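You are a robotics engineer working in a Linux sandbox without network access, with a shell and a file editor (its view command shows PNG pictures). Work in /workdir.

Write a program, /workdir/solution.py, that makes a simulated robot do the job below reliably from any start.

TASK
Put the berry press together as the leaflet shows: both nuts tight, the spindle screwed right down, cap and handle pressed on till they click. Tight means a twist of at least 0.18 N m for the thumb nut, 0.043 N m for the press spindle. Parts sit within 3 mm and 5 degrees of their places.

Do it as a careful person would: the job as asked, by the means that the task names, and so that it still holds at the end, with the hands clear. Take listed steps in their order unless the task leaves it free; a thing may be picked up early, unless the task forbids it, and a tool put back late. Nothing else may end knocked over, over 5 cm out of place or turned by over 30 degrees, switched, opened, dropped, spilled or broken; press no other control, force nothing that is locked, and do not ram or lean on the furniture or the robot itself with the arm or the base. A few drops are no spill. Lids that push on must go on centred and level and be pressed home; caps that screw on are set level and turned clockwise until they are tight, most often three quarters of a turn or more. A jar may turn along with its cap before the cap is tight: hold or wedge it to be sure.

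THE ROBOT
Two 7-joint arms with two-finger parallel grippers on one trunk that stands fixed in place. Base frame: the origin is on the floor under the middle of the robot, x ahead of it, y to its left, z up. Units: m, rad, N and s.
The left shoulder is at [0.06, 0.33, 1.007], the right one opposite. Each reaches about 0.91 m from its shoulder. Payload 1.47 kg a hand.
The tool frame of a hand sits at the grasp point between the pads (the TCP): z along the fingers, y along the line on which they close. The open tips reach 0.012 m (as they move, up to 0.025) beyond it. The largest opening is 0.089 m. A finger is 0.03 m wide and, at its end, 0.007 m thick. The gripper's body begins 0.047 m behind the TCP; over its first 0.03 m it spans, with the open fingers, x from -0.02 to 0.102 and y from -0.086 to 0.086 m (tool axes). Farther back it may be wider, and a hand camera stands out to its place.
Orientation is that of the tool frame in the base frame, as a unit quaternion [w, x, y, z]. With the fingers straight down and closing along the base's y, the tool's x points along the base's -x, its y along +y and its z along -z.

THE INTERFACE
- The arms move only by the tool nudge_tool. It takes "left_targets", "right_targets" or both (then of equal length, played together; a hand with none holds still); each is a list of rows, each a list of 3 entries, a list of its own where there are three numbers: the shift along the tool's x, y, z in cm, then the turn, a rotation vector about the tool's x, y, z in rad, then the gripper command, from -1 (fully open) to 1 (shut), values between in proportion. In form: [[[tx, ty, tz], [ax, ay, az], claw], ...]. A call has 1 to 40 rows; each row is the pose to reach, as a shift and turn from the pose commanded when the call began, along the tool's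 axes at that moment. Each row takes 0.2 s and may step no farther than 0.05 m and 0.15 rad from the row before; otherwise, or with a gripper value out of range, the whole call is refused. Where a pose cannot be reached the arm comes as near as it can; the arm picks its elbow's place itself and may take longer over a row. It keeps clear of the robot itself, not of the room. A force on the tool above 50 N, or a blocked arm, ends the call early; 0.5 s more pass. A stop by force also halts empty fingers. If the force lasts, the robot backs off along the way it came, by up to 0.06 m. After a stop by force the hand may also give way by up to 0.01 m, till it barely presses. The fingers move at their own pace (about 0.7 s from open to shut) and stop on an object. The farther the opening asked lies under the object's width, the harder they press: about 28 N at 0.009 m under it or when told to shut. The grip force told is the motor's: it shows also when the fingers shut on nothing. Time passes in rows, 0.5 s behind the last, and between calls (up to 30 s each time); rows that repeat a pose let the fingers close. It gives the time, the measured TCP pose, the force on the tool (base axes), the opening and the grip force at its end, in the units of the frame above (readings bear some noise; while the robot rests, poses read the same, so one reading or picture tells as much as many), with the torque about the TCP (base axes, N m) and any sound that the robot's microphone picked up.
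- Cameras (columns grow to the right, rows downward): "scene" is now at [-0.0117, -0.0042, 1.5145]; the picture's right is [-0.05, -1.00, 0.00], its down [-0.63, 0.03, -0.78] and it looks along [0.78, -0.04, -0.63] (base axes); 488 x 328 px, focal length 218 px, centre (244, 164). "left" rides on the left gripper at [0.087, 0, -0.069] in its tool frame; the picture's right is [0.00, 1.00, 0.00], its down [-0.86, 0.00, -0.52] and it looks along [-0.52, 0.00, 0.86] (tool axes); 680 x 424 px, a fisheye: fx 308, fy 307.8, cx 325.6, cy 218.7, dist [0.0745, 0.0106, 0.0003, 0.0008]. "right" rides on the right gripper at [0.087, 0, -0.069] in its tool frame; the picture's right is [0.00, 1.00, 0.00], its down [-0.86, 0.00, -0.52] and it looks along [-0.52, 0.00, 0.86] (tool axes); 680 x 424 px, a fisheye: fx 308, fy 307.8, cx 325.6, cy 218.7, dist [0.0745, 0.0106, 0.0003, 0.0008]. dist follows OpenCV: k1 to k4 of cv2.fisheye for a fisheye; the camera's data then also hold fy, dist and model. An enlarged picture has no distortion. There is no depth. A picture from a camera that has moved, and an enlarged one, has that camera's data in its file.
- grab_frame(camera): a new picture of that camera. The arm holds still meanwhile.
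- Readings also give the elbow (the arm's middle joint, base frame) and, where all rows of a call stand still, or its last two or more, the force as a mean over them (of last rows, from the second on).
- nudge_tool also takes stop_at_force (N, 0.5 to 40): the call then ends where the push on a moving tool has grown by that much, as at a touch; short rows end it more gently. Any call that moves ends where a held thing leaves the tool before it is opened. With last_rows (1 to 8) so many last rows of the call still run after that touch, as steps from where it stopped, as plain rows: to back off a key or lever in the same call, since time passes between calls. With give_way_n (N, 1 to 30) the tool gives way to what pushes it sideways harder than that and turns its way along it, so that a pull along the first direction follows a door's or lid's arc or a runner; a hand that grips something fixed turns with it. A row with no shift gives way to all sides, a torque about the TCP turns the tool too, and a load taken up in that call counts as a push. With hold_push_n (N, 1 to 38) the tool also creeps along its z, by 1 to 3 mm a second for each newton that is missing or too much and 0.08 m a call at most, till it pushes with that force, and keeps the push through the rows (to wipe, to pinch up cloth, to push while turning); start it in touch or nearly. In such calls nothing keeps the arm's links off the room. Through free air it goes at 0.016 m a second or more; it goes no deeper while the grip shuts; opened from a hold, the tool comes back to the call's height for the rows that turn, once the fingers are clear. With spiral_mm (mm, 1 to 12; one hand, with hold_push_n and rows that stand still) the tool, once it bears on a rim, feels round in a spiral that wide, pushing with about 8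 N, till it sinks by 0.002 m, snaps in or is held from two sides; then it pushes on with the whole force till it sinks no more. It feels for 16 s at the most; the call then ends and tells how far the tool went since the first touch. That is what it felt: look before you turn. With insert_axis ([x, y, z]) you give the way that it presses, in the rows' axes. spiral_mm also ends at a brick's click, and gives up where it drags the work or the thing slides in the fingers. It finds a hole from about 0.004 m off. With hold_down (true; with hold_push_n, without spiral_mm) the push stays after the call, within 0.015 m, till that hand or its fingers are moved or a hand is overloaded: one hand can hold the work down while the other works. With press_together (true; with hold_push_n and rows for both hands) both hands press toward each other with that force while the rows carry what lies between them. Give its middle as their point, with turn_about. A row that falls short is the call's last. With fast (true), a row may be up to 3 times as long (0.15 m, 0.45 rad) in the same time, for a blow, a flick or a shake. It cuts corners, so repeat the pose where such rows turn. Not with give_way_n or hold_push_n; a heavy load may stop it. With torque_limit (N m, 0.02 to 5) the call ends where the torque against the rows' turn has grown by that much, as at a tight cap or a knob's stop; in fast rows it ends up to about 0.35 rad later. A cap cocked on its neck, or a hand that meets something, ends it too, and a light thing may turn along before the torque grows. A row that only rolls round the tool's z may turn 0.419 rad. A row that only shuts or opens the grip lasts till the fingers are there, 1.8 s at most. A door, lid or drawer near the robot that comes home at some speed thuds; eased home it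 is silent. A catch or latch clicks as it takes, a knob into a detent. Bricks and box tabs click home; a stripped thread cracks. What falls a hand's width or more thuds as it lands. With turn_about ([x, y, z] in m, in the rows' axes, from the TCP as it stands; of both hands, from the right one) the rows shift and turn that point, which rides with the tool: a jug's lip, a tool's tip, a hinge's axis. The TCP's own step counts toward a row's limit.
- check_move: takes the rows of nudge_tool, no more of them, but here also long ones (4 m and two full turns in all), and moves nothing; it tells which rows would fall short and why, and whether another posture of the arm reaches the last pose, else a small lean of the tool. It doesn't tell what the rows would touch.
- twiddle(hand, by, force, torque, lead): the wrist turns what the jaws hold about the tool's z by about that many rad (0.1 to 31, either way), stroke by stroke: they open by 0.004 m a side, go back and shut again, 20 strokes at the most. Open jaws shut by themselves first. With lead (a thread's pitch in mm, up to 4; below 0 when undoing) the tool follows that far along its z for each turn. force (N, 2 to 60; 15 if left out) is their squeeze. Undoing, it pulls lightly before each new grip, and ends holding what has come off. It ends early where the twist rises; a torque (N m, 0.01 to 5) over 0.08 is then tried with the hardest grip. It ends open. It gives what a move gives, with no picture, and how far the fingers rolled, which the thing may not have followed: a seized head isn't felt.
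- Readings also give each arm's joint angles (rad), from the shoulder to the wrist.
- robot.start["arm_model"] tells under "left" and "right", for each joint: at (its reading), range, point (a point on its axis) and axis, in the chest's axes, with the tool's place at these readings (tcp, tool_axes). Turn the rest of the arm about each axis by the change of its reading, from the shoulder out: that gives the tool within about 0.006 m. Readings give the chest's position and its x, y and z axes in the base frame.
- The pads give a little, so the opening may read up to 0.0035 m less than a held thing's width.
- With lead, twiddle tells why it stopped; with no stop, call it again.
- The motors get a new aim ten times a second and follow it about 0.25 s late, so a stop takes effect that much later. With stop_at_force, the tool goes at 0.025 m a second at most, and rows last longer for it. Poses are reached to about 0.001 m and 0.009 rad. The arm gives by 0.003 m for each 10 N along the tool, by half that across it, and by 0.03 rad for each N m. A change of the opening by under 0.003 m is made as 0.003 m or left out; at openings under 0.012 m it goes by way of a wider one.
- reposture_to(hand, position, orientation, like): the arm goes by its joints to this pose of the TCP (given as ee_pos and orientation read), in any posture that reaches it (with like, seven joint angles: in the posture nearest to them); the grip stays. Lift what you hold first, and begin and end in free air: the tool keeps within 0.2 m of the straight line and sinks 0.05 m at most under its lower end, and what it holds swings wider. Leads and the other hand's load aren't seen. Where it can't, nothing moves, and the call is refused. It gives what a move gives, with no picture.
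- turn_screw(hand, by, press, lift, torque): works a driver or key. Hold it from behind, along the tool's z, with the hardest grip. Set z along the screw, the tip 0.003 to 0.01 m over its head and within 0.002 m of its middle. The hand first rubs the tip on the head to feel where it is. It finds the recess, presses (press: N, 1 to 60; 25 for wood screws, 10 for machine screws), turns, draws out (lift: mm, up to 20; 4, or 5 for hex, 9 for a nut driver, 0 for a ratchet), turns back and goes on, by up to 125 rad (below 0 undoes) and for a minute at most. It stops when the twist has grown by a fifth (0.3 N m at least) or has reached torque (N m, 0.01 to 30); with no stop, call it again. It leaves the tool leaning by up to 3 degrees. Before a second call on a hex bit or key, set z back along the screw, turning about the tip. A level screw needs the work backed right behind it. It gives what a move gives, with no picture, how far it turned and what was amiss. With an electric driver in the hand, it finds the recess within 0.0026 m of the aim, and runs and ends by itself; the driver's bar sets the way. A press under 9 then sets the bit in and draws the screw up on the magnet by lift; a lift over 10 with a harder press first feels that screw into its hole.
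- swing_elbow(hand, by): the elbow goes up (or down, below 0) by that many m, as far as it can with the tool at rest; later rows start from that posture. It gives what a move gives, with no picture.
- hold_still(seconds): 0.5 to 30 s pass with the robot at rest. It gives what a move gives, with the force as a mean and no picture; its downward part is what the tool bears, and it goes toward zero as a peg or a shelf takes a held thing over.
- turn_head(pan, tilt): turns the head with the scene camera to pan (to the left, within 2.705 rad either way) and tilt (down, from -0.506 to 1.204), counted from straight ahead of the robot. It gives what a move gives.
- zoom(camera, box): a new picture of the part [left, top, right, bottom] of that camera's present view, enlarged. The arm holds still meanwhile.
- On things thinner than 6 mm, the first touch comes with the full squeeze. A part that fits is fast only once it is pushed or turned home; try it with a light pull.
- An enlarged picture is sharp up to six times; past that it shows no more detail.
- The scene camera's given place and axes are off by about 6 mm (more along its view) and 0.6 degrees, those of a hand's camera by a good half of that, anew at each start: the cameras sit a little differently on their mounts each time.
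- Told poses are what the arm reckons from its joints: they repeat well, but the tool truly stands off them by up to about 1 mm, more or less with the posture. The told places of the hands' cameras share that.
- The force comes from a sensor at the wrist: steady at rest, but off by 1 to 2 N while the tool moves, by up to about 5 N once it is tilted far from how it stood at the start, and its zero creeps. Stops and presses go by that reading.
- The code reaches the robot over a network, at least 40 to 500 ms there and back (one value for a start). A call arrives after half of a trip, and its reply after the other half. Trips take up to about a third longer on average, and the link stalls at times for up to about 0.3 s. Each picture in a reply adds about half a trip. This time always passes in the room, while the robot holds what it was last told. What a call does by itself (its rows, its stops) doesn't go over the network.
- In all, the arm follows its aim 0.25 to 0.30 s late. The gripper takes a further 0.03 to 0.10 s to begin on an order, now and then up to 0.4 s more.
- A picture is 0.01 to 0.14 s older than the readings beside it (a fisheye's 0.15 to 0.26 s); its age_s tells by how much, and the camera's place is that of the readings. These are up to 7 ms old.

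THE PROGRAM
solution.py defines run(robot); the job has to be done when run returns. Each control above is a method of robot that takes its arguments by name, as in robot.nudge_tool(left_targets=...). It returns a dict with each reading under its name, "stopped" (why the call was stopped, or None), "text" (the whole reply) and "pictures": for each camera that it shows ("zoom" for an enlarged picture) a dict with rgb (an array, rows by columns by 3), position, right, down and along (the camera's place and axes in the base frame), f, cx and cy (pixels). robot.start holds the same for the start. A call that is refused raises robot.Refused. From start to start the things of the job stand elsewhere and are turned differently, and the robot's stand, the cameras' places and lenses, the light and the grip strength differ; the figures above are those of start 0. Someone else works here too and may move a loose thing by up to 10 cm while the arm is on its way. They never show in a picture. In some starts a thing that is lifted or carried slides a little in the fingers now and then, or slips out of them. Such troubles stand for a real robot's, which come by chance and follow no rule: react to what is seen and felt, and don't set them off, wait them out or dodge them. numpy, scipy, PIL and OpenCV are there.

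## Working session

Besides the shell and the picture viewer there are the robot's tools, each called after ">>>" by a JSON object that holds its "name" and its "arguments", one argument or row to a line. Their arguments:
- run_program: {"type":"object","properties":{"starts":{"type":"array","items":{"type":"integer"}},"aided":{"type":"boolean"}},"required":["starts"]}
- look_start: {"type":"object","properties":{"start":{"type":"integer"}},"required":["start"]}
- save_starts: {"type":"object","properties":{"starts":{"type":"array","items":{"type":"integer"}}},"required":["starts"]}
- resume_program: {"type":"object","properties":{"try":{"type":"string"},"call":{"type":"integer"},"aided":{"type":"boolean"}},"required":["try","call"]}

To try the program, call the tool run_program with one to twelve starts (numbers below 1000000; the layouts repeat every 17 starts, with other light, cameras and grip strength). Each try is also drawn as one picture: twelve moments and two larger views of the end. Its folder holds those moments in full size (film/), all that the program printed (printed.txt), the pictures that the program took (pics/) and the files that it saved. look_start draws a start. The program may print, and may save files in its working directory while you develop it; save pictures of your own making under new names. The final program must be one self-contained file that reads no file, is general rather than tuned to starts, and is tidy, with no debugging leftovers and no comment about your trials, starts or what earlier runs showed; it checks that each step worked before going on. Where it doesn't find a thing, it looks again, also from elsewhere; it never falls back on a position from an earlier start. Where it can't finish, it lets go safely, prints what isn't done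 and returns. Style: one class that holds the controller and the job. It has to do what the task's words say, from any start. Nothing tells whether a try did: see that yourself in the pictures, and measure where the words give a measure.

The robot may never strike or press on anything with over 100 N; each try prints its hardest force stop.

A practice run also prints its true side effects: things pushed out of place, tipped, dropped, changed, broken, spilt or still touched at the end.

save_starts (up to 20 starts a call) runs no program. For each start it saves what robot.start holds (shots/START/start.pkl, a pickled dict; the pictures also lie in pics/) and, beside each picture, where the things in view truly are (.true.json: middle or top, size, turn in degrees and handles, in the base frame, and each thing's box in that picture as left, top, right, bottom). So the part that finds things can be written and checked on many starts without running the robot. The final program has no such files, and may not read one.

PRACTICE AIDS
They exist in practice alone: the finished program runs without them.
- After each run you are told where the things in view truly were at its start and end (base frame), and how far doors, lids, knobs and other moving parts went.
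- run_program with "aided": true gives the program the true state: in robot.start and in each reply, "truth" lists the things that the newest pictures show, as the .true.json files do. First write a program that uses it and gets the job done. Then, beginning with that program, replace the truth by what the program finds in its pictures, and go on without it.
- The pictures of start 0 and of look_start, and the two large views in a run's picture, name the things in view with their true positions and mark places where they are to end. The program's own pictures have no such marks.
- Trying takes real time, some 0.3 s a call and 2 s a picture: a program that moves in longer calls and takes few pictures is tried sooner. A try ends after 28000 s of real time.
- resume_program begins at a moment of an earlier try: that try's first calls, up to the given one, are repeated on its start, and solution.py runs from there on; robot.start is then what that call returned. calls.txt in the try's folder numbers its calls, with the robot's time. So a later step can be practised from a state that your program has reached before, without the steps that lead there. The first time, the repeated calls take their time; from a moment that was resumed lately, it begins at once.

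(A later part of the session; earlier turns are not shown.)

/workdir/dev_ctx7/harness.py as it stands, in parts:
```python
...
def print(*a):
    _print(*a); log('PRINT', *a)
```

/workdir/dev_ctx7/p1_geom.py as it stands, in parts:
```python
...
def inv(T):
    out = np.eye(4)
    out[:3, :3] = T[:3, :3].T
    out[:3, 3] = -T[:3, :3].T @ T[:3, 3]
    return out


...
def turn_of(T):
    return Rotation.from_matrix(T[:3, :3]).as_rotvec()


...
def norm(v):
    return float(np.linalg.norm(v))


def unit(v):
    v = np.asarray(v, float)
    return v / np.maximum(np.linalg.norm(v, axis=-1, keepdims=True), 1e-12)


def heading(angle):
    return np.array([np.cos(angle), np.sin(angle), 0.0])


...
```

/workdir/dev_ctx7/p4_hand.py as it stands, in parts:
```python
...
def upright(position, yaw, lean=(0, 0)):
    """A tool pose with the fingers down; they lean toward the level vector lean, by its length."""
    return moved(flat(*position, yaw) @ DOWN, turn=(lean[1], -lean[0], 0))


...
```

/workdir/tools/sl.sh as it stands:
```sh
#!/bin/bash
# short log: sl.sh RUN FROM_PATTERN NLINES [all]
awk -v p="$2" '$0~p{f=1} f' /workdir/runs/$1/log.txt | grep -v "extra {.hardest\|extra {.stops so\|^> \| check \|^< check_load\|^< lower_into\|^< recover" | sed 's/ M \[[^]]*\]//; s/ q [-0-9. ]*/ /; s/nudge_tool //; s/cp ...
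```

>>> {"name": "run_program", "arguments": {
  "starts": [68,69,70,71,72,73,74,75]
}}

```text
start 68: the program ran to its end; ended at 1524 s after 492 calls; force stops 0; side effects: none; picture: runs/025_start68/film.png
truly, at the start (base frame, m): press pan middle [0.665, 0.08, 0.851], turned -89.0 degrees; spout sieve middle [0.461, 0.048, 0.76], turned -172.0 degrees; oak stave middle [0.666, 0.437, 0.793], turned -84.0 degrees; oak stave middle [0.671, 0.386, 0.793], turned -84.0 degrees; oak stave middle [0.677, 0.334, 0.793], turned -84.0 degrees; oak stave middle [0.682, 0.282, 0.793], turned -84.0 degrees; oak stave middle [0.725, 0.444, 0.793], turned -84.0 degrees; oak stave middle [0.731, 0.392, 0.793], turned -84.0 degrees; oak stave middle [0.736, 0.34, 0.793], turned -84.0 degrees; oak stave middle [0.742, 0.289, 0.793], turned -84.0 degrees; basket hoop middle [0.527, 0.323, 0.754], turned 83.0 degrees; press ram middle [0.58, 0.571, 0.791], turned 131.0 degrees; press yoke middle [0.785, -0.21, 0.753], turned 178.0 degrees; thrust cap middle [0.534, -0.166, 0.746], turned -107.0 degrees; thumb nut middle [0.617, -0.249, 0.748], turned -50.0 degrees; thumb nut middle [0.799, -0.286, 0.748], turned 149.0 degrees
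truly, at the end (base frame, m): press pan middle [0.545, 0.038, 0.851], turned -90.0 degrees; spout sieve middle [0.459, 0.038, 0.804], turned -171.0 degrees; oak stave middle [0.537, -0.012, 0.839], turned 157.0 degrees; oak stave middle [0.578, 0.09, 0.839], turned -22.0 degrees; oak stave middle [0.609, 0.06, 0.839], turned -68.0 degrees; oak stave middle [0.536, 0.089, 0.839], turned 23.0 degrees; oak stave middle [0.507, 0.06, 0.839], turned 68.0 degrees; oak stave middle [0.579, -0.012, 0.839], turned 23.0 degrees; oak stave middle [0.609, 0.017, 0.839], turned 67.0 degrees; oak stave middle [0.507, 0.017, 0.839], turned 113.0 degrees; basket hoop middle [0.559, 0.038, 0.887], turned 55.0 degrees; press ram middle [0.558, 0.039, 0.863], turned 72.0 degrees; press yoke middle [0.559, 0.039, 0.943], turned -90.0 degrees; thrust cap middle [0.558, 0.039, 0.912], turned -92.0 degrees; thumb nut middle [0.557, 0.139, 0.958], turned -54.0 degrees; thumb nut middle [0.559, -0.061, 0.958], turned 146.0 degrees
Trouble: the hoop slipped out of the fingers
Trouble: the fingers did not get to the hoop
Trouble: the hoop has been moved
Trouble: the nut 2 slipped out of the fingers
Trouble: the spindle slipped out of the fingers
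ALL DONE
t 1524 calls 492 cpu 190

start 69: the program ran to its end; ended at 1127 s after 370 calls; force stops 0; side effects: none; picture: runs/025_start69/film.png
truly, at the start (base frame, m): press pan middle [0.606, -0.024, 0.851], turned -82.0 degrees; spout sieve middle [0.783, -0.235, 0.76], turned 136.0 degrees; oak stave middle [0.638, 0.322, 0.793], turned -72.0 degrees; oak stave middle [0.654, 0.272, 0.793], turned -72.0 degrees; oak stave middle [0.67, 0.223, 0.793], turned -72.0 degrees; oak stave middle [0.685, 0.173, 0.793], turned -72.0 degrees; oak stave middle [0.695, 0.34, 0.793], turned -72.0 degrees; oak stave middle [0.711, 0.291, 0.793], turned -72.0 degrees; oak stave middle [0.727, 0.241, 0.793], turned -72.0 degrees; oak stave middle [0.743, 0.192, 0.793], turned -72.0 degrees; basket hoop middle [0.508, 0.205, 0.754], turned -85.0 degrees; press ram middle [0.53, 0.469, 0.791], turned -126.0 degrees; press yoke middle [0.685, -0.3, 0.753], turned -90.0 degrees; thrust cap middle [0.431, -0.325, 0.746], turned 106.0 degrees; thumb nut middle [0.521, -0.414, 0.748], turned 98.0 degrees; thumb nut middle [0.561, -0.335, 0.748], turned -101.0 degrees
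truly, at the end (base frame, m): press pan middle [0.559, -0.012, 0.851], turned -81.0 degrees; spout sieve middle [0.473, -0.025, 0.804], turned 160.0 degrees; oak stave middle [0.586, 0.043, 0.839], turned -14.0 degrees; oak stave middle [0.56, -0.063, 0.839], turned -14.0 degrees; oak stave middle [0.62, 0.018, 0.839], turned -59.0 degrees; oak stave middle [0.519, 0.003, 0.839], turned -104.0 degrees; oak stave middle [0.544, 0.037, 0.839], turned 31.0 degrees; oak stave middle [0.601, -0.057, 0.839], turned 31.0 degrees; oak stave middle [0.626, -0.023, 0.839], turned 76.0 degrees; oak stave middle [0.525, -0.038, 0.839], turned 121.0 degrees; basket hoop middle [0.574, -0.01, 0.887], turned -90.0 degrees; press ram middle [0.573, -0.011, 0.863], turned -177.0 degrees; press yoke middle [0.572, -0.009, 0.943], turned -81.0 degrees; thrust cap middle [0.573, -0.011, 0.912], turned 145.0 degrees; thumb nut middle [0.557, 0.089, 0.958], turned -24.0 degrees; thumb nut middle [0.587, -0.109, 0.958], turned -95.0 degrees
ALL DONE
t 1127 calls 370 cpu 69

start 70: the program ran to its end; ended at 1162 s after 379 calls; force stops 0; side effects: none; picture: runs/025_start70/film.png
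truly, at the start (base frame, m): press pan middle [0.637, 0.038, 0.851], turned -86.0 degrees; spout sieve middle [0.392, 0.125, 0.76], turned 73.0 degrees; oak stave middle [0.668, 0.414, 0.793], turned -101.0 degrees; oak stave middle [0.658, 0.363, 0.793], turned -101.0 degrees; oak stave middle [0.649, 0.312, 0.793], turned -101.0 degrees; oak stave middle [0.639, 0.261, 0.793], turned -101.0 degrees; oak stave middle [0.727, 0.403, 0.793], turned -101.0 degrees; oak stave middle [0.717, 0.352, 0.793], turned -101.0 degrees; oak stave middle [0.708, 0.301, 0.793], turned -101.0 degrees; oak stave middle [0.698, 0.25, 0.793], turned -101.0 degrees; basket hoop middle [0.457, 0.261, 0.754], turned -172.0 degrees; press ram middle [0.432, 0.403, 0.791], turned 0.0 degrees; press yoke middle [0.726, -0.221, 0.753], turned -96.0 degrees; thrust cap middle [0.495, -0.23, 0.746], turned -134.0 degrees; thumb nut middle [0.656, -0.287, 0.748], turned -54.0 degrees; thumb nut middle [0.599, -0.341, 0.748], turned -164.0 degrees
truly, at the end (base frame, m): press pan middle [0.536, 0.071, 0.851], turned -86.0 degrees; spout sieve middle [0.45, 0.065, 0.804], turned 61.0 degrees; oak stave middle [0.525, 0.121, 0.839], turned -154.0 degrees; oak stave middle [0.598, 0.097, 0.839], turned 116.0 degrees; oak stave middle [0.532, 0.02, 0.839], turned 161.0 degrees; oak stave middle [0.567, 0.124, 0.839], turned 161.0 degrees; oak stave middle [0.5, 0.047, 0.839], turned -64.0 degrees; oak stave middle [0.601, 0.054, 0.839], turned -109.0 degrees; oak stave middle [0.498, 0.089, 0.839], turned 71.0 degrees; oak stave middle [0.574, 0.022, 0.839], turned -154.0 degrees; basket hoop middle [0.551, 0.071, 0.887], turned -169.0 degrees; press ram middle [0.549, 0.072, 0.863],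 turned -42.0 degrees; press yoke middle [0.549, 0.071, 0.943], turned -86.0 degrees; thrust cap middle [0.549, 0.072, 0.912], turned -116.0 degrees; thumb nut middle [0.556, -0.028, 0.958], turned -36.0 degrees; thumb nut middle [0.543, 0.172, 0.958], turned -159.0 degrees
Trouble: the spindle has been moved
ALL DONE
t 1162 calls 379 cpu 62

start 71: the program ran to its end; ended at 1441 s after 470 calls; force stops 0; side effects: none; picture: runs/025_start71/film.png
truly, at the start (base frame, m): press pan middle [0.569, 0.091, 0.851], turned -98.0 degrees; spout sieve middle [0.722, 0.126, 0.76], turned 44.0 degrees; oak stave middle [0.632, 0.427, 0.793], turned -92.0 degrees; oak stave middle [0.63, 0.375, 0.793], turned -92.0 degrees; oak stave middle [0.628, 0.323, 0.793], turned -92.0 degrees; oak stave middle [0.626, 0.272, 0.793], turned -92.0 degrees; oak stave middle [0.692, 0.425, 0.793], turned -92.0 degrees; oak stave middle [0.69, 0.373, 0.793], turned -92.0 degrees; oak stave middle [0.688, 0.321, 0.793], turned -92.0 degrees; oak stave middle [0.686, 0.269, 0.793], turned -92.0 degrees; basket hoop middle [0.452, 0.333, 0.754], turned 8.0 degrees; press ram middle [0.516, 0.517, 0.791], turned -104.0 degrees; press yoke middle [0.745, -0.287, 0.753], turned -69.0 degrees; thrust cap middle [0.396, -0.03, 0.746], turned -15.0 degrees; thumb nut middle [0.594, -0.198, 0.748], turned -91.0 degrees; thumb nut middle [0.625, -0.299, 0.748], turned -148.0 degrees
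truly, at the end (base frame, m): press pan middle [0.53, 0.079, 0.851], turned -104.0 degrees; spout sieve middle [0.446, 0.099, 0.804], turned 9.0 degrees; oak stave middle [0.551, 0.021, 0.839], turned -172.0 degrees; oak stave middle [0.534, 0.13, 0.839], turned -172.0 degrees; oak stave middle [0.51, 0.031, 0.839], turned 144.0 degrees; oak stave middle [0.575, 0.12, 0.839], turned -36.0 degrees; oak stave middle [0.488, 0.067, 0.839], turned -81.0 degrees; oak stave middle [0.498, 0.108, 0.839], turned 54.0 degrees; oak stave middle [0.597, 0.084, 0.839], turned 98.0 degrees; oak stave middle [0.587, 0.043, 0.839], turned 54.0 degrees; basket hoop middle [0.543, 0.075, 0.887], turned -25.0 degrees; press ram middle [0.542, 0.076, 0.863], turned -149.0 degrees; press yoke middle [0.543, 0.076, 0.943], turned -104.0 degrees; thrust cap middle [0.542, 0.076, 0.912], turned 0.0 degrees; thumb nut middle [0.519, -0.022, 0.958], turned -119.0 degrees; thumb nut middle [0.567, 0.173, 0.958], turned -110.0 degrees
Trouble: the yoke is stuck
Trouble: the yoke slipped out of the fingers
ALL DONE
t 1441 calls 470 cpu 136

start 72: the program ran to its end; ended at 1198 s after 434 calls; force stops 0; side effects: none; picture: runs/025_start72/film.png
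truly, at the start (base frame, m): press pan middle [0.58, 0.037, 0.851], turned -2.0 degrees; spout sieve middle [0.8, -0.37, 0.76], turned 168.0 degrees; oak stave middle [0.634, 0.417, 0.793], turned -75.0 degrees; oak stave middle [0.648, 0.367, 0.793], turned -75.0 degrees; oak stave middle [0.661, 0.316, 0.793], turned -75.0 degrees; oak stave middle [0.675, 0.266, 0.793], turned -75.0 degrees; oak stave middle [0.692, 0.432, 0.793], turned -75.0 degrees; oak stave middle [0.706, 0.382, 0.793], turned -75.0 degrees; oak stave middle [0.719, 0.332, 0.793], turned -75.0 degrees; oak stave middle [0.733, 0.282, 0.793], turned -75.0 degrees; basket hoop middle [0.496, 0.296, 0.754], turned 74.0 degrees; press ram middle [0.505, 0.482, 0.791], turned 15.0 degrees; press yoke middle [0.878, -0.299, 0.753], turned -12.0 degrees; thrust cap middle [0.446, -0.181, 0.746], turned -73.0 degrees; thumb nut middle [0.741, -0.211, 0.748], turned 126.0 degrees; thumb nut middle [0.655, -0.279, 0.748], turned 172.0 degrees
truly, at the end (base frame, m): press pan middle [0.531, 0.0, 0.851], turned -5.0 degrees; spout sieve middle [0.523, -0.085, 0.804], turned -153.0 degrees; oak stave middle [0.507, -0.035, 0.839], turned -28.0 degrees; oak stave middle [0.48, -0.002, 0.839], turned -73.0 degrees; oak stave middle [0.585, 0.03, 0.839], turned -73.0 degrees; oak stave middle [0.516, 0.066, 0.839], turned 17.0 degrees; oak stave middle [0.484, 0.04, 0.839], turned -118.0 degrees; oak stave middle [0.581, -0.012, 0.839], turned -118.0 degrees; oak stave middle [0.548, -0.039, 0.839], turned -164.0 degrees; oak stave middle [0.558, 0.062, 0.839], turned -28.0 degrees; basket hoop middle [0.531, 0.014, 0.887], turned 51.0 degrees; press ram middle [0.533, 0.014, 0.863], turned -44.0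 degrees; press yoke middle [0.532, 0.014, 0.943], turned -5.0 degrees; thrust cap middle [0.533, 0.014, 0.912], turned -48.0 degrees; thumb nut middle [0.433, 0.023, 0.958], turned 164.0 degrees; thumb nut middle [0.632, 0.004, 0.958], turned 169.0 degrees
Trouble: the ram has been moved
Trouble: row 8 steps farther than a row can; nothing moved
Trouble: row 3 steps farther than a row can; nothing moved
ALL DONE
t 1198 calls 432 cpu 81

start 73: the program ran to its end; ended at 1082 s after 369 calls; force stops 0; side effects: none; picture: runs/025_start73/film.png
truly, at the start (base frame, m): press pan middle [0.653, -0.037, 0.851], turned -80.0 degrees; spout sieve middle [0.81, -0.369, 0.76], turned 79.0 degrees; oak stave middle [0.674, 0.337, 0.793], turned -68.0 degrees; oak stave middle [0.693, 0.288, 0.793], turned -68.0 degrees; oak stave middle [0.713, 0.24, 0.793], turned -68.0 degrees; oak stave middle [0.732, 0.192, 0.793], turned -68.0 degrees; oak stave middle [0.73, 0.359, 0.793], turned -68.0 degrees; oak stave middle [0.749, 0.311, 0.793], turned -68.0 degrees; oak stave middle [0.768, 0.263, 0.793], turned -68.0 degrees; oak stave middle [0.788, 0.214, 0.793], turned -68.0 degrees; basket hoop middle [0.541, 0.234, 0.754], turned 89.0 degrees; press ram middle [0.531, 0.428, 0.791], turned 113.0 degrees; press yoke middle [0.747, -0.337, 0.753], turned -93.0 degrees; thrust cap middle [0.546, -0.336, 0.746], turned -148.0 degrees; thumb nut middle [0.671, -0.332, 0.748], turned 170.0 degrees; thumb nut middle [0.683, -0.427, 0.748], turned 90.0 degrees
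truly, at the end (base frame, m): press pan middle [0.557, -0.015, 0.851], turned -79.0 degrees; spout sieve middle [0.473, -0.032, 0.804], turned 120.0 degrees; oak stave middle [0.582, 0.041, 0.839], turned -12.0 degrees; oak stave middle [0.56, -0.066, 0.839], turned -12.0 degrees; oak stave middle [0.617, 0.017, 0.839], turned -57.0 degrees; oak stave middle [0.517, -0.002, 0.839], turned -101.0 degrees; oak stave middle [0.541, 0.033, 0.839], turned 33.0 degrees; oak stave middle [0.601, -0.058, 0.839], turned 33.0 degrees; oak stave middle [0.525, -0.043, 0.839], turned -57.0 degrees; oak stave middle [0.624, -0.024, 0.839], turned -102.0 degrees; basket hoop middle [0.572, -0.012, 0.887], turned 55.0 degrees; press ram middle [0.571, -0.013, 0.863], turned 64.0 degrees; press yoke middle [0.57, -0.013, 0.943], turned -79.0 degrees; thrust cap middle [0.571, -0.013, 0.912], turned -122.0 degrees; thumb nut middle [0.552, 0.086, 0.958], turned -144.0 degrees; thumb nut middle [0.589, -0.111, 0.958], turned 148.0 degrees
ALL DONE
t 1082 calls 369 cpu 63

start 74: the program ran to its end; ended at 1192 s after 425 calls; force stops 0; side effects: none; picture: runs/025_start74/film.png
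truly, at the start (base frame, m): press pan middle [0.547, -0.034, 0.851], turned 2.0 degrees; spout sieve middle [0.751, -0.306, 0.76], turned 178.0 degrees; oak stave middle [0.603, 0.342, 0.793], turned -76.0 degrees; oak stave middle [0.615, 0.291, 0.793], turned -76.0 degrees; oak stave middle [0.628, 0.241, 0.793], turned -76.0 degrees; oak stave middle [0.64, 0.19, 0.793], turned -76.0 degrees; oak stave middle [0.661, 0.356, 0.793], turned -76.0 degrees; oak stave middle [0.674, 0.306, 0.793], turned -76.0 degrees; oak stave middle [0.686, 0.255, 0.793], turned -76.0 degrees; oak stave middle [0.699, 0.205, 0.793], turned -76.0 degrees; basket hoop middle [0.464, 0.164, 0.754], turned -176.0 degrees; press ram middle [0.47, 0.421, 0.791], turned -39.0 degrees; press yoke middle [0.718, -0.381, 0.753], turned 7.0 degrees; thrust cap middle [0.439, -0.299, 0.746], turned 32.0 degrees; thumb nut middle [0.668, -0.276, 0.748], turned -83.0 degrees; thumb nut middle [0.414, -0.39, 0.748], turned 140.0 degrees
truly, at the end (base frame, m): press pan middle [0.543, -0.054, 0.851], turned 8.0 degrees; spout sieve middle [0.555, -0.139, 0.804], turned -160.0 degrees; oak stave middle [0.494, -0.068, 0.839], turned -59.0 degrees; oak stave middle [0.588, -0.012, 0.839], turned -59.0 degrees; oak stave middle [0.527, -0.094, 0.839], turned -14.0 degrees; oak stave middle [0.488, -0.027, 0.839], turned -104.0 degrees; oak stave middle [0.513, 0.007, 0.839], turned 31.0 degrees; oak stave middle [0.594, -0.054, 0.839], turned -104.0 degrees; oak stave middle [0.568, -0.088, 0.839], turned -149.0 degrees; oak stave middle [0.555, 0.013, 0.839], turned 167.0 degrees; basket hoop middle [0.542, -0.041, 0.887], turned -179.0 degrees; press ram middle [0.542, -0.041, 0.863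], turned -89.0 degrees; press yoke middle [0.541, -0.041, 0.943], turned 8.0 degrees; thrust cap middle [0.542, -0.041, 0.912], turned 57.0 degrees; thumb nut middle [0.442, -0.055, 0.958], turned -57.0 degrees; thumb nut middle [0.64, -0.026, 0.958], turned -13.0 degrees
Trouble: the spindle has been moved
ALL DONE
t 1192 calls 425 cpu 64

start 75: the program ran to its end; ended at 1226 s after 389 calls; force stops 0; side effects: none; picture: runs/025_start75/film.png
truly, at the start (base frame, m): press pan middle [0.56, -0.051, 0.851], turned -85.0 degrees; spout sieve middle [0.405, -0.101, 0.76], turned -54.0 degrees; oak stave middle [0.6, 0.28, 0.793], turned -88.0 degrees; oak stave middle [0.602, 0.228, 0.793], turned -88.0 degrees; oak stave middle [0.604, 0.176, 0.793], turned -88.0 degrees; oak stave middle [0.606, 0.124, 0.793], turned -88.0 degrees; oak stave middle [0.66, 0.283, 0.793], turned -88.0 degrees; oak stave middle [0.662, 0.231, 0.793], turned -88.0 degrees; oak stave middle [0.664, 0.179, 0.793], turned -88.0 degrees; oak stave middle [0.666, 0.127, 0.793], turned -88.0 degrees; basket hoop middle [0.452, 0.274, 0.754], turned 20.0 degrees; press ram middle [0.637, 0.412, 0.791], turned -105.0 degrees; press yoke middle [0.733, -0.383, 0.753], turned -3.0 degrees; thrust cap middle [0.397, -0.318, 0.746], turned 172.0 degrees; thumb nut middle [0.453, -0.248, 0.748], turned -139.0 degrees; thumb nut middle [0.515, -0.351, 0.748], turned 41.0 degrees
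truly, at the end (base frame, m): press pan middle [0.534, -0.041, 0.851], turned -85.0 degrees; spout sieve middle [0.449, -0.049, 0.804], turned -48.0 degrees; oak stave middle [0.564, 0.012, 0.839], turned -17.0 degrees; oak stave middle [0.531, -0.092, 0.839], turned -17.0 degrees; oak stave middle [0.596, -0.015, 0.839], turned -62.0 degrees; oak stave middle [0.522, 0.009, 0.839], turned 28.0 degrees; oak stave middle [0.495, -0.024, 0.839], turned -107.0 degrees; oak stave middle [0.573, -0.088, 0.839], turned 28.0 degrees; oak stave middle [0.6, -0.056, 0.839], turned 73.0 degrees; oak stave middle [0.499, -0.066, 0.839], turned 118.0 degrees; basket hoop middle [0.548, -0.041, 0.887], turned -20.0 degrees; press ram middle [0.548, -0.041, 0.863], turned -146.0 degrees; press yoke middle [0.548, -0.04, 0.943], turned 96.0 degrees; thrust cap middle [0.548, -0.041, 0.912], turned -153.0 degrees; thumb nut middle [0.538, 0.06, 0.958], turned 99.0 degrees; thumb nut middle [0.557, -0.139, 0.958], turned 83.0 degrees
Trouble: the spindle slipped out of the fingers
ALL DONE
t 1226 calls 389 cpu 92
```

```bash
cd /workdir; ls runs/025_start72 | grep -v cp_; for s in 68 69 70 71 72 73 74 75; do echo "== $s: $(grep -h "^RISE\|^TOP" runs/025_start$s/log.txt | sed 's/stopped.*//; s/the twist.*/twist/' | cut -c1-50 | tr '\n' ';')"; done; grep -h "twiddle" runs/025_start69/log.txt | cut -c1-400
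```

```text
calls.txt
film
film.png
log.txt
pics
printed.txt
solution.py
views.pkl
== 68: TOP cap ['snap'];RISE nut 1 -0.7 twist;RISE nut 2 0.4 twist;RISE spindle 0.4 twist;TOP handle ['snap'];
== 69: TOP cap ['snap'];RISE nut 1 -0.1 twist;RISE nut 2 -0.1 twist;RISE spindle -0.3 twist;TOP handle ['snap'];
== 70: TOP cap ['snap'];RISE nut 1 -0.4 twist;RISE nut 2 0.1 twist;RISE spindle -0.1 twist;TOP handle ['snap'];
== 71: TOP cap ['snap'];RISE nut 1 -0.4 twist;RISE nut 2 -0.1 twist;RISE spindle -0.2 twist;TOP handle ['snap'];
== 72: TOP cap ['snap'];RISE nut 1 -0.8 twist;RISE nut 2 -0.0 twist;RISE spindle 0.1 twist;TOP handle ['snap'];
== 73: TOP cap ['snap'];RISE nut 1 -0.3 twist;RISE nut 2 0.3 twist;RISE spindle 0.4 twist;TOP handle ['snap'];
== 74: TOP cap ['snap'];RISE nut 1 -0.5 twist;RISE nut 2 -0.8 twist;RISE spindle -0.9 twist;TOP handle ['snap'];
== 75: TOP cap ['snap'];RISE nut 1 -2.0 twist;RISE nut 2 -0.5 twist;RISE spindle -0.6 twist;TOP handle ['snap'];
  #269 t=558 twiddle right n=0 {'by': 25, 'lead': 1.25, 'force': 15, 'torque': 0.27} pos [587.8, -109.2, 982.6] F [-0.5, 0.3, 0.4] M [-0.05, -0.06, 0.01] op 44.9 q 0.7 0.4 -0.3 1.5 0.1 1.3 3.1
  #270 t=620 twiddle right n=0 {'by': 25, 'lead': 1.25, 'force': 15, 'torque': 0.27} pos [587.5, -109.1, 979.0] F [0.1, 0.0, 0.0] M [0.0, 0.01, -0.01] op 44.9 q 0.6 0.3 -0.2 1.6 0.1 1.2 2.8
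  #271 t=654 twiddle right n=0 {'by': 25, 'lead': 1.25, 'force': 15, 'torque': 0.27} pos [587.4, -109.7, 977.7] F [-0.1, 0.0, -0.1] M [-0.01, -0.01, 0.01] op 44.9 q 0.2 0.3 0.3 1.6 -0.1 1.2 -0.8 STOP the twist at the wrist rose to the torque asked for
  #289 t=746 twiddle right n=0 {'by': 25, 'lead': 1.25, 'force': 15, 'torque': 0.27} pos [557.8, 88.0, 987.5] F [0.0, -0.2, 0.0] M [0.01, 0.0, 0.0] op 44.9 q 0.8 0.7 -0.2 1.0 0.2 1.4 2.8
  #290 t=809 twiddle right n=0 {'by': 25, 'lead': 1.25, 'force': 15, 'torque': 0.27} pos [556.7, 89.0, 985.3] F [-0.1, 0.1, 0.0] M [-0.02, -0.01, 0.01] op 44.9 q 0.8 0.7 -0.2 1.1 0.1 1.4 2.8
  #291 t=854 twiddle right n=0 {'by': 25, 'lead': 1.25, 'force': 15, 'torque': 0.27} pos [557.6, 88.9, 984.3] F [-0.4, 0.0, -0.3] M [-0.01, -0.07, 0.0] op 45.2 q 0.5 0.7 0.3 1.0 -0.2 1.4 -0.6 STOP the twist at the wrist rose to the torque asked for
  #338 t=1027 twiddle right n=0 {'by': 25, 'lead': 4, 'force': 15, 'torque': 0.08} pos [572.9, -9.8, 997.5] F [-0.1, 0.6, -0.5] M [-0.1, -0.02, 0.0] op 38.6 q 0.7 0.5 -0.2 1.3 0.1 1.4 2.8
  #339 t=1072 twiddle right n=0 {'by': 25, 'lead': 4, 'force': 15, 'torque': 0.08} pos [572.5, -9.4, 994.2] F [-0.2, 0.4, -0.2] M [-0.07, -0.04, 0.0] op 38.6 q 0.4 0.5 0.2 1.3 -0.1 1.3 0.0 STOP the twist at the wrist rose to the torque asked for
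```

```bash
cd /workdir; grep -n "steps farther" runs/025_start72/log.txt | cut -c1-150; n=$(grep -n "steps farther" runs/025_start72/log.txt | head -1 | cut -d: -f1); sed -n "$((n-14)),$((n+75))p" runs/025_start72/log.txt | grep -v "^    load\|extra" | cut -c1-210
```

```text
816:< lower_into FAILED Refused('row 8 steps farther than a row can; nothing moved')
817:< stage FAILED Refused('row 8 steps farther than a row can; nothing moved')
818:PRINT Trouble: row 8 steps farther than a row can; nothing moved
863:Refused: row 8 steps farther than a row can; nothing moved
869:< lower_into FAILED Refused('row 3 steps farther than a row can; nothing moved')
870:< put_away FAILED Refused('row 3 steps farther than a row can; nothing moved')
871:< recover FAILED Refused('row 3 steps farther than a row can; nothing moved')
872:PRINT Trouble: row 3 steps farther than a row can; nothing moved
913:Refused: row 3 steps farther than a row can; nothing moved
> stage spindle
> take spindle False 0.019
  #369 check every row is in reach
  #370 t=988 nudge_tool right n=16  pos [465.9, -251.8, 821.8] F [-1.0, 0.2, -0.2] M [-0.02, -0.16, -0.04] op 34.0 q 1.7 -0.4 -1.5 2.8 0.9 -0.2 -1.4
> locate spindle
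  #371 picture 87 right f=1244
    locate spindle 0.50
< locate cpu 0.6 True spindle [549.2 -199.8 746.2 yaw -149.4 tilt 82.7] d [0.48 0.34 0.35 | -0.00 0.00 -0.18]
  #372 t=990 nudge_tool right n=3  pos [478.5, -241.3, 795.6] F [-0.8, 0.2, -0.3] M [-0.02, -0.14, -0.03] op 34.0 q 2.1 -0.5 -1.8 2.7 0.9 -0.4 -1.3
  #373 t=992 nudge_tool right n=6 {'stop_at_force': 5} pos [492.4, -233.3, 771.1] F [-1.0, 0.3, 0.0] M [-0.05, -0.14, -0.03] op 34.0 q 2.2 -0.6 -1.9 2.6 0.8 -0.5 -1.3
  #374 t=993 nudge_tool right n=2  pos [492.1, -233.3, 771.1] F [-1.0, 0.3, 0.3] M [-0.06, -0.14, -0.04] op 25.6 q 2.2 -0.6 -1.9 2.6 0.8 -0.5 -1.3
< take cpu 1.2  held [42.32 0.00 56.73 | -0.00 -130.00 0.00]
  #375 t=996 nudge_tool right n=9 {'stop_at_force': 18} pos [492.2, -233.3, 810.9] F [-0.9, 0.0, -1.0] M [-0.01, -0.12, -0.02] op 25.6 q 2.1 -0.4 -1.8 2.7 0.9 -0.3 -1.3
> lower_into yoke 0.019
< lower_into FAILED Refused('row 8 steps farther than a row can; nothing moved')
< stage FAILED Refused('row 8 steps farther than a row can; nothing moved')
PRINT Trouble: row 8 steps farther than a row can; nothing moved
Traceback (most recent call last):
  File "solution.py", line 1972, in persist
    step()
    ~~~~^^
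  File "solution.py", line 1919, in screw_on
    self.things[name], self.hosts[name], self.load = self.insert(name), host, None
                                                     ~~~~~~~~~~~^^^^^^
  File "solution.py", line 1856, in insert
    self.stage(name, free)
    ~~~~~~~~~~^^^^^^^^^^^^
  File "solution.py", line 2041, in new
    r = old(self, *a, **k)
  File "solution.py", line 1653, in stage
    if self.carry(name, places, host, depth * MM):
       ~~~~~~~~~~^^^^^^^^^^^^^^^^^^^^^^^^^^^^^^^^
  File "solution.py", line 1626, in carry
    self.deliver(goal, host, depth)
    ~~~~~~~~~~~~^^^^^^^^^^^^^^^^^^^
  File "solution.py", line 1597, in deliver
    self.lower_into(host, inv(self.things[host]) @ goal, depth)
    ~~~~~~~~~~~~~~~^^^^^^^^^^^^^^^^^^^^^^^^^^^^^^^^^^^^^^^^^^^^
  File "solution.py", line 2041, in new
    r = old(self, *a, **k)
  File "solution.py", line 1577, in lower_into
    self.travel(drawn_in(self.hand, tool_for(depth + 0.018), 0.99))
    ~~~~~~~~~~~^^^^^^^^^^^^^^^^^^^^^^^^^^^^^^^^^^^^^^^^^^^^^^^^^^^^
  File "solution.py", line 1071, in travel
    self.move(*self.clear_way(goal))
    ~~~~~~~~~^^^^^^^^^^^^^^^^^^^^^^^
  File "solution.py", line 980, in move
    stopped = self.play(self.route(ways, step))
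  File "solution.py", line 970, in play
    stopped = self.call("nudge_tool", **self.rows(poses[first:first + 40]), **options)["stopped"]
              ~~~~~~~~~^^^^^^^^^^^^^^^^^^^^^^^^^^^^^^^^^^^^^^^^^^^^^^^^^^^^^^^^^^^^^^^
  File "solution.py", line 2005, in call
    t = time.time(); r = _call(self, control, **k); COUNT['calls'] += 1
                         ~~~~~^^^^^^^^^^^^^^^^^^^^
  File "solution.py", line 931, in call
    reply = getattr(self.robot, control)(**arguments)
Refused: row 8 steps farther than a row can; nothing moved

> recover
  #376 t=998 nudge_tool right n=8 {'stop_at_force': 18} pos [492.3, -233.6, 842.0] F [-1.1, 0.2, -0.9] M [-0.04, -0.14, -0.05] op 25.6 q 1.8 -0.2 -1.4 2.7 1.0 -0.1 -1.3
> put_away
> lower_into block 0.03
< lower_into FAILED Refused('row 3 steps farther than a row can; nothing moved')
< put_away FAILED Refused('row 3 steps farther than a row can; nothing moved')
< recover FAILED Refused('row 3 steps farther than a row can; nothing moved')
PRINT Trouble: row 3 steps farther than a row can; nothing moved
Traceback (most recent call last):
  File "solution.py", line 1969, in persist
    self.recover()
    ~~~~~~~~~~~~^^
  File "solution.py", line 2041, in new
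    r = old(self, *a, **k)
  File "solution.py", line 1958, in recover
    self.put_away()
    ~~~~~~~~~~~~~^^
  File "solution.py", line 2041, in new
    r = old(self, *a, **k)
  File "solution.py", line 1746, in put_away
    return self.deliver(goals[costs.argmin()], host, depth)
           ~~~~~~~~~~~~^^^^^^^^^^^^^^^^^^^^^^^^^^^^^^^^^^^^
  File "solution.py", line 1597, in deliver
    self.lower_into(host, inv(self.things[host]) @ goal, depth)
    ~~~~~~~~~~~~~~~^^^^^^^^^^^^^^^^^^^^^^^^^^^^^^^^^^^^^^^^^^^^
  File "solution.py", line 2041, in new
    r = old(self, *a, **k)
```

```bash
cd /workdir; cat > tools/t1.py <<'E'
from off import *
rng=np.random.default_rng(0)
for lean in 0.2,0.5,0.8,1.1,1.6:
    w=0
    for _ in range(3000):
        c=np.r_[rng.uniform(-3,3),heading(rng.uniform(0,7))[:2]*lean]; d=unit(rng.normal(size=3))*0.14
        A,B=upright((0,0,0),c[0],c[1:]),upright((0,0,0),(c+d)[0],(c+d)[1:])
        w=max(w,norm(turn_of(inv(A)@B)))
    print(lean,'largest true turn for a nominal 0.14: %.3f'%w)
E
tools/py tools/t1.py; n=$(grep -n "yoke is stuck" runs/025_start71/log.txt | head -1 | cut -d: -f1); sed -n "$((n-12)),$((n+110))p" runs/025_start71/log.txt | grep -v "^    load\|extra\|^> \|^$" | sed 's/ M \[[^]]*\]//; s/ q [-0-9. ]*/ /; s/nudge_tool //; s/cpu [0-9.]* //; s/stop_at_force/sf/' | cut -c1-170 | head -75
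```

```text
0.2 largest true turn for a nominal 0.14: 0.147
0.5 largest true turn for a nominal 0.14: 0.156
0.8 largest true turn for a nominal 0.14: 0.163
1.1 largest true turn for a nominal 0.14: 0.169
1.6 largest true turn for a nominal 0.14: 0.174
    locate pan 0.69
< locate True pan [539.2 82.8 739.8 yaw -97.6 tilt 0.2] d [0.01 0.15 -0.34 | -0.01 -0.02 0.45]
  #273 t=553 right n=4  pos [539.9, 82.9, 996.0] F [0.0, 0.1, -5.8] op 40.0 
  #274 t=555 right n=25 {'sf': 4} pos [540.3, 82.7, 988.8] F [0.1, 0.3, -4.4] op 40.0 STOP row 6 (right hand): asked
OFF yoke True [-0.45 -0.10 32.15 | 0.18 0.18 -0.08]
  #275 t=556 right n=23 {'sf': 8} pos [540.6, 82.8, 988.8] F [0.0, 0.3, -3.7] op 40.0 STOP row 4 (right hand): asked
OFF yoke True [-0.27 -0.41 32.15 | 0.10 0.10 0.08]
  #276 t=562 right n=3 {'hold_push_n': 7, 'spiral_mm': 3, 'insert_axis': [0.0031946549042557275, 0.005459119119419075, 0.9999799958991594]} pos [537.0, 84.1, 977.1] F [-0
  #277 t=564 right n=16 {'sf': 5} pos [537.0, 84.1, 977.1] F [0.4, 0.2, -4.3] op 40.0 STOP row 4 (right hand): asked
OFF yoke True [0.60 3.25 20.44 | 0.03 0.01 -0.49]
  #278 t=566 right n=6 {'sf': 18} pos [536.0, 83.6, 982.8] F [-3.6, -2.2, -3.3] op 40.0 STOP row 6 (right hand): asked
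< lower_into FAILED RuntimeError('the yoke is stuck')
PRINT Trouble: the yoke is stuck
  #279 t=568 right n=8 {'sf': 18} pos [537.0, 83.2, 988.0] F [-1.7, -0.7, -2.5] op 40.0 STOP row 6 (right hand): asked
  #280 t=571 right n=13  pos [644.7, -41.2, 1001.8] F [0.6, 0.1, -0.4] op 0.0 STOP row 6 (right hand): the held thing left the tool
< put_away FAILED RuntimeError('the yoke slipped out of the fingers')
< recover FAILED RuntimeError('the yoke slipped out of the fingers')
PRINT Trouble: the yoke slipped out of the fingers
  #281 t=572 right n=2  pos [644.6, -41.0, 1002.2] F [0.2, 0.4, -0.5] op 4.0 
  #282 t=575 right n=11 {'sf': 12} pos [644.3, -40.8, 1041.7] F [0.2, 0.3, -0.2] op 4.0 
< recover  
  #283 t=581 right n=24  pos [623.5, -130.4, 1083.8] F [0.1, 0.0, -0.2] op 88.4 
  #284 picture 69 right f=537
  #285 t=585 right n=16  pos [595.3, -65.4, 1083.2] F [-0.1, 0.0, -0.1] op 88.4 
  #286 picture 70 right f=508
  #287 t=590 right n=16  pos [561.4, -4.3, 1082.9] F [0.1, -0.2, -0.2] op 88.4 
  #288 picture 71 right f=535
    find part yoke 0.197 None [609.9 19.3 921.0 yaw 23.4 tilt 6.3] free 0.197
  #289 t=614 right n=19  pos [420.5, -462.0, 1098.9] F [0.0, 0.4, 0.0] op 88.4 
  #290 t=618 left n=20  pos [535.3, 56.0, 1153.9] F [0.4, 0.5, 0.5] op 88.8 
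  #291 picture 72 left f=660
  #292 t=623 left n=17  pos [536.8, 57.1, 1154.8] F [0.1, 0.7, 0.6] op 88.8 
  #293 picture 73 left f=623
  #294 t=628 left n=17  pos [535.2, 57.6, 1154.2] F [0.3, 0.6, 0.7] op 88.8 
  #295 picture 74 left f=661
    find part yoke 0.261 None [607.8 18.4 920.8 yaw 25.1 tilt 6.7] free 0.261
< look_for  yoke [607.8 18.4 920.8 yaw 25.1 tilt 6.7] d 
  #296 check every row is in reach
  #297 t=653 left n=10  pos [615.5, 24.0, 1005.0] F [0.2, 1.2, -0.1] op 48.8 
  #298 picture 75 left f=398
    locate yoke 0.73
< locate True yoke [608.1 18.3 920.7 yaw 25.3 tilt 6.4] d [0.30 -0.09 -0.12 | 0.17 -0.29 0.19]
  #299 t=655 left n=3  pos [614.9, 20.8, 977.6] F [0.0, 0.7, 0.8] op 48.8 
  #300 t=657 left n=7 {'sf': 5} pos [610.7, 20.0, 946.9] F [0.0, 0.9, 0.9] op 48.8 
  #301 t=658 left n=2  pos [610.5, 20.1, 946.7] F [0.7, 0.4, 0.7] op 40.0 
< take  held [0.09 0.00 26.20 | -179.97 0.00 0.53]
  #302 t=661 left n=9 {'sf': 18} pos [610.3, 20.3, 986.6] F [0.1, 0.9, -5.0] op 40.0 
  #303 t=666 left n=21  pos [540.4, 83.4, 1006.8] F [0.1, 0.9, -4.4] op 40.0 
  #304 picture 76 left f=288
< check_load  
  #305 picture 77 left f=397
    locate pan 0.48
< locate True pan [542.4 74.4 739.4 yaw -100.9 tilt 0.2] d [3.14 -8.35 -0.40 | -0.00 -0.02 -3.27]
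  #306 t=670 left n=5  pos [543.6, 74.2, 994.9] F [0.2, 0.6, -4.9] op 40.0 
  #307 t=672 left n=25 {'sf': 4} pos [543.5, 74.1, 988.7] F [1.2, 0.6, -3.7] op 40.0 STOP row 6 (left hand): asked
OFF yoke True [0.50 0.43 32.56 | 0.13 -0.18 -0.14]
  #308 t=674 left n=23 {'sf': 8} pos [544.0, 74.2, 988.3] F [2.1, 0.8, -2.9] op 40.0 STOP row 5 (left hand): asked
OFF yoke True [0.30 0.97 32.16 | 0.29 -0.16 -0.14]
  #309 t=675 left n=3 {'sf': 18} pos [543.4, 74.4, 1002.6] F [0.0, 0.7, -4.7] op 40.0 
  #310 t=676 left n=2  pos [543.4, 74.3, 1006.1] F [0.1, 0.6, -4.9] op 40.0 
  #311 picture 78 left f=288
< check_load  
  #312 picture 79 left f=397
    locate pan 0.75
< locate True pan [542.2 74.4 739.7 yaw -103.2 tilt 0.2] d [-0.11 0.02 0.21 | 0.02 -0.04 -2.27]
  #313 t=679 left n=4  pos [542.2, 74.7, 995.7] F [0.1, 0.4, -4.8] op 40.0 
  #314 t=684 left n=25 {'sf': 4} pos [542.9, 75.0, 957.0] F [0.4, 0.3, -3.9] op 40.0 STOP row 23 (left hand): asked
OFF yoke True [-0.47 -0.06 0.64 | 0.00 -0.14 -0.15]
< lower_into  pan [542.2 74.4 739.7 yaw -103.2 tilt 0.2] d [3.03 -8.32 -0.18 | 0.02 -0.07 -5.54]
  #315 t=686 left n=2  pos [543.0, 74.2, 957.1] F [0.2, 0.7, 0.7] op 50.8 
  #316 t=687 left n=4  pos [542.6, 74.4, 1007.5] F [0.0, 0.6, 0.5] op 50.8 
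< let_go  yoke [542.8 75.0 930.8 yaw -103.3 tilt 0.2] d 
  #317 picture 80 left f=385
CONFIRM yoke [-0.54 -0.11 0.47 | 0.56 -0.19 -0.13] 0.76
CHECKPOINT 317 put the yoke in t=687 cpu 82
```

```bash
cd /workdir; tools/sl.sh 025_start71 "===== put the yoke" 34 all | grep -v "^    load" | cut -c1-160; grep "^< locate.*pan \[\|^< calibrate" runs/025_start71/log.txt | sed 's/cpu [0-9.]* //' | cut -c1-110 | head -24
```

```text
===== put the yoke in
  #254 t=516 left n=11  pos [418.2, 462.4, 1095.7] F [0.2, 1.1, 0.3] op 0.0 
  #255 t=518 reposture_to left n=0 {'position': [0.42, 0.46199999999999997, 1.097], 'orientation': [0, 1, 0, 0], 'like': [0.11, -0.347, -0.377, 1.99, -0.124, 1.
  #257 t=523 right n=12  pos [745.7, -288.6, 829.2] F [0.1, 0.4, -0.1] op 49.6 
  #258 picture 64 right f=408
    locate yoke 0.77
< locate True yoke [745.6 -287.1 740.6 yaw -70.7 tilt 0.0] d [-0.79 0.24 -2.11 | -0.00 -0.00 -0.21]
  #259 t=524 right n=3  pos [745.4, -286.8, 796.8] F [0.3, 0.3, 0.1] op 49.6 
  #260 t=526 right n=6 {'sf': 5} pos [745.5, -287.2, 766.8] F [0.2, 0.3, -0.2] op 49.2 
  #261 t=528 right n=2  pos [745.2, -287.3, 766.9] F [0.1, -1.4, 0.1] op 40.0 
< take  held [-0.06 0.00 26.31 | 180.00 0.00 -0.00]
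  #262 t=531 right n=9 {'sf': 18} pos [746.7, -286.1, 807.6] F [0.0, 0.1, -5.9] op 40.0 
  #263 t=538 right n=29  pos [539.2, 81.5, 1006.8] F [-0.1, 0.4, -6.2] op 40.0 
  #264 picture 65 right f=290
  #265 picture 66 right f=425
    locate pan 0.71
< locate True pan [539.2 82.6 740.2 yaw -98.1 tilt 0.2] d [1.27 0.88 0.36 | 0.01 0.04 0.39]
  #266 t=542 right n=4  pos [540.2, 82.8, 996.2] F [0.4, 0.2, -5.7] op 40.0 
  #267 t=544 right n=25 {'sf': 4} pos [540.0, 83.0, 988.9] F [0.1, 0.2, -4.7] op 40.0 STOP row 7 (right hand): asked
OFF yoke True [0.01 0.33 31.91 | 0.16 0.19 0.21]
  #268 t=546 right n=22 {'sf': 8} pos [540.1, 83.0, 988.9] F [0.2, 0.0, -3.8] op 40.0 STOP row 4 (right hand): asked
OFF yoke True [0.03 0.23 31.91 | 0.16 0.19 0.21]
  #269 t=548 right n=4 {'sf': 18} pos [540.1, 83.2, 1003.4] F [-0.3, 0.2, -5.5] op 40.0 
  #270 t=549 right n=2  pos [539.9, 83.1, 1007.2] F [0.1, 0.3, -5.8] op 40.0 
  #271 picture 67 right f=290
  #272 picture 68 right f=424
< calibrate  pan [582.9 88.8 739.9 yaw -99.2 tilt 0.0] d [1.18 -0.79 -7.33 | 0.17 0.06 -1.06]
< calibrate  pan [581.6 88.6 740.1 yaw -97.2 tilt 0.0] d [-1.25 -0.21 0.20 | 0.00 0.00 1.94]
< locate True pan [582.7 88.4 740.1 yaw -99.1 tilt 0.2] d [1.10 -0.22 0.02 | -0.19 0.01 -1.91]
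< locate True pan [547.6 76.7 740.0 yaw -100.7 tilt 0.2] d [0.10 -1.41 -0.15 | -0.01 0.01 -1.56]
< locate True pan [546.7 77.5 740.2 yaw -98.7 tilt 0.1] d [-0.96 0.71 0.25 | 0.29 -0.07 1.96]
< locate True pan [538.6 82.3 739.9 yaw -98.4 tilt 0.1] d [-0.44 0.20 -0.32 | -0.05 0.09 0.28]
< locate True pan [539.0 82.6 739.2 yaw -98.5 tilt 0.1] d [0.38 0.32 -0.70 | -0.01 0.09 -0.08]
< locate True pan [538.2 81.5 740.0 yaw -98.5 tilt 0.3] d [-0.84 -1.05 0.76 | -0.27 0.04 0.04]
< locate True pan [539.6 81.5 739.7 yaw -98.5 tilt 0.1] d [1.46 -0.04 -0.21 | 0.30 -0.23 -0.01]
< locate True pan [539.6 81.9 740.1 yaw -98.5 tilt 0.1] d [-0.04 0.46 0.40 | 0.03 0.16 -0.04]
< locate True pan [538.4 81.6 739.6 yaw -98.5 tilt 0.1] d [-1.19 -0.38 -0.55 | -0.24 -0.08 -0.00]
< locate True pan [539.0 80.8 739.9 yaw -98.6 tilt 0.1] d [0.58 -0.72 0.28 | 0.15 -0.10 -0.06]
< locate True pan [539.0 81.2 740.3 yaw -98.4 tilt 0.3] d [0.05 0.31 0.40 | -0.27 -0.04 0.21]
< locate True pan [538.6 82.0 739.6 yaw -98.5 tilt 0.1] d [-0.46 0.81 -0.67 | 0.18 0.23 -0.08]
< locate True pan [538.7 82.8 738.9 yaw -98.6 tilt 0.3] d [0.14 0.84 -0.67 | -0.06 0.12 -0.09]
< locate True pan [538.3 82.0 739.7 yaw -98.4 tilt 0.2] d [-0.40 -0.78 0.76 | -0.00 -0.07 0.20]
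< locate True pan [537.9 81.7 739.8 yaw -98.5 tilt 0.2] d [-0.38 -0.29 0.13 | 0.09 0.03 -0.09]
< locate True pan [539.2 82.6 740.2 yaw -98.1 tilt 0.2] d [1.27 0.88 0.36 | 0.01 0.04 0.39]
< locate True pan [539.2 82.8 739.8 yaw -97.6 tilt 0.2] d [0.01 0.15 -0.34 | -0.01 -0.02 0.45]
< locate True pan [542.4 74.4 739.4 yaw -100.9 tilt 0.2] d [3.14 -8.35 -0.40 | -0.00 -0.02 -3.27]
< locate True pan [542.2 74.4 739.7 yaw -103.2 tilt 0.2] d [-0.11 0.02 0.21 | 0.02 -0.04 -2.27]
< locate True pan [545.4 74.3 739.5 yaw -105.1 tilt 0.3] d [3.13 -0.10 -0.15 | -0.23 -0.10 -1.95]
< locate True pan [543.6 74.2 739.3 yaw -103.3 tilt 0.1] d [-1.79 -0.11 -0.22 | 0.32 -0.18 1.84]
```

```bash
cd /workdir; for s in 68 69 70 71 72 73 74 75; do echo "$s: $(grep -h "^OFF" runs/025_start$s/log.txt | awk '{n=$2; if(n=="stave"||n=="nut") {z=$7} else {z=$6}; printf "%s:%s ", substr(n,1,3), z}')"; done; for r in 021_start36 021_start37 021_start47 021_start51; do echo "$r $(grep -h "^OFF yoke" runs/$r/log.txt | tr '\n' ' ')"; done; cat tools/ov.py | head -20
```

```text
68: sie:-0.53 sta:21.15 sta:1.45 sta:1.91 sta:1.61 sta:1.03 sta:1.43 sta:1.24 sta:0.31 sta:17.54 sta:0.64 hoo:-0.52 ram:-0.17 cap:0.00 yok:-0.18 nut:-2.00 nut:-1.49 spi:-8.56 han:2.96 
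69: sie:-0.25 sta:-1.59 sta:-1.49 sta:-1.31 sta:-0.73 sta:-1.93 sta:-0.09 sta:4.66 sta:-1.79 hoo:-1.04 ram:0.22 cap:-0.03 yok:-0.08 nut:-1.06 nut:3.21 spi:-1.63 han:-1.25 
70: sie:-0.92 sta:0.22 sta:0.67 sta:0.05 sta:0.38 sta:1.02 sta:0.48 sta:0.44 sta:17.25 sta:0.45 hoo:-1.03 ram:-1.07 cap:-0.63 yok:-0.26 nut:-0.45 nut:-0.59 spi:-2.26 han:-2.00 
71: sie:10.60 sie:-0.00 sta:-0.52 sta:0.17 sta:-0.68 sta:0.40 sta:-0.33 sta:-1.31 sta:0.07 sta:-0.09 hoo:-0.83 ram:-0.72 cap:-0.21 yok:31.91 yok:31.91 yok:32.15 yok:32.15 yok:20.44 yok:32.56 yok:32.16 yok:0.64 nut:-0.91 nut:-0.91 spi:-9.49 han:2.74 
72: sie:-0.36 sta:-0.83 sta:-0.22 sta:-0.18 sta:0.45 sta:-0.35 sta:-0.97 sta:-0.32 sta:16.42 sta:-0.39 hoo:-0.52 ram:-0.17 cap:-0.25 yok:0.29 nut:-0.90 nut:-1.00 spi:0.03 spi:-0.67 han:-0.43 
73: sie:0.12 sta:-0.08 sta:-1.18 sta:-0.77 sta:-0.70 sta:-1.32 sta:-0.71 sta:-0.92 sta:-0.56 hoo:-1.18 ram:0.28 cap:-0.24 yok:1.81 nut:-1.19 nut:-0.95 spi:-7.97 han:-1.47 
74: sie:-0.39 sta:14.44 sta:-1.16 sta:15.92 sta:15.82 sta:16.04 sta:16.04 sta:-1.16 sta:16.79 sta:16.79 sta:16.25 sta:16.35 sta:-0.72 sta:16.03 sta:-1.07 sta:15.67 sta:15.57 sta:14.43 sta:-1.27 sta:10.93 sta:-0.36 sta:-1.05 sta:16.59 sta:16.39 sta:16.34 sta:16.34 sta:-0.86 hoo:-0.69 ram:-0.46 cap:-0.34 yok:0.38 nut:-0.85 nut:2.02 spi:-1.91 han:-1.56 
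75: sie:-0.46 sta:0.97 sta:-0.30 sta:-0.18 sta:-0.92 sta:0.41 sta:0.34 sta:-0.19 sta:0.21 hoo:-1.25 ram:-0.64 cap:-0.49 yok:0.13 nut:-0.44 nut:-0.93 spi:-2.23 han:-2.63 
021_start36 OFF yoke True [0.26 -0.57 0.35 | -0.05 0.01 -0.18] 
021_start37 OFF yoke True [0.24 0.04 -0.11 | 0.03 0.28 0.03] 
021_start47 OFF yoke True [0.40 -0.17 0.59 | 0.12 0.02 0.05] 
021_start51 
from off import *
import re
def logged(run):
    """picture id -> (name, support, pose after locate)"""
    L=open(f'/workdir/runs/{run}/log.txt').read().split('\n'); out={}
    for i,l in enumerate(L):
        m=re.match(r'    locate (.*) ([-0-9.]+)$',l)
        if m:
            pid=int(L[i-1].split()[2]); name=m.group(1)
            for l2 in L[i+1:]:
                if l2.startswith('< locate'):
                    mm=re.search(re.escape(name)+r' \[([-0-9.]+) ([-0-9.]+) ([-0-9.]+) yaw ([-0-9.]+) tilt ([-0-9.]+)\]',l2)
                    if mm:
                        x,y,z,yaw,tilt=map(float,mm.groups()); out[pid]=(name,float(m.group(2)),at(x,y,z,yaw)@tipped(tilt if tilt>10 else 0),int(L[i-1].split()[0][1:]))
                    break
    return out
def before(run,call):
    cps=[int(re.findall(r'cp_(\d+)',p)[0]) for p in glob.glob(f'/workdir/runs/{run}/cp_*.pkl')]
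    return state(run,max(c for c in cps if c<=call))
if __name__=='__main__':
```

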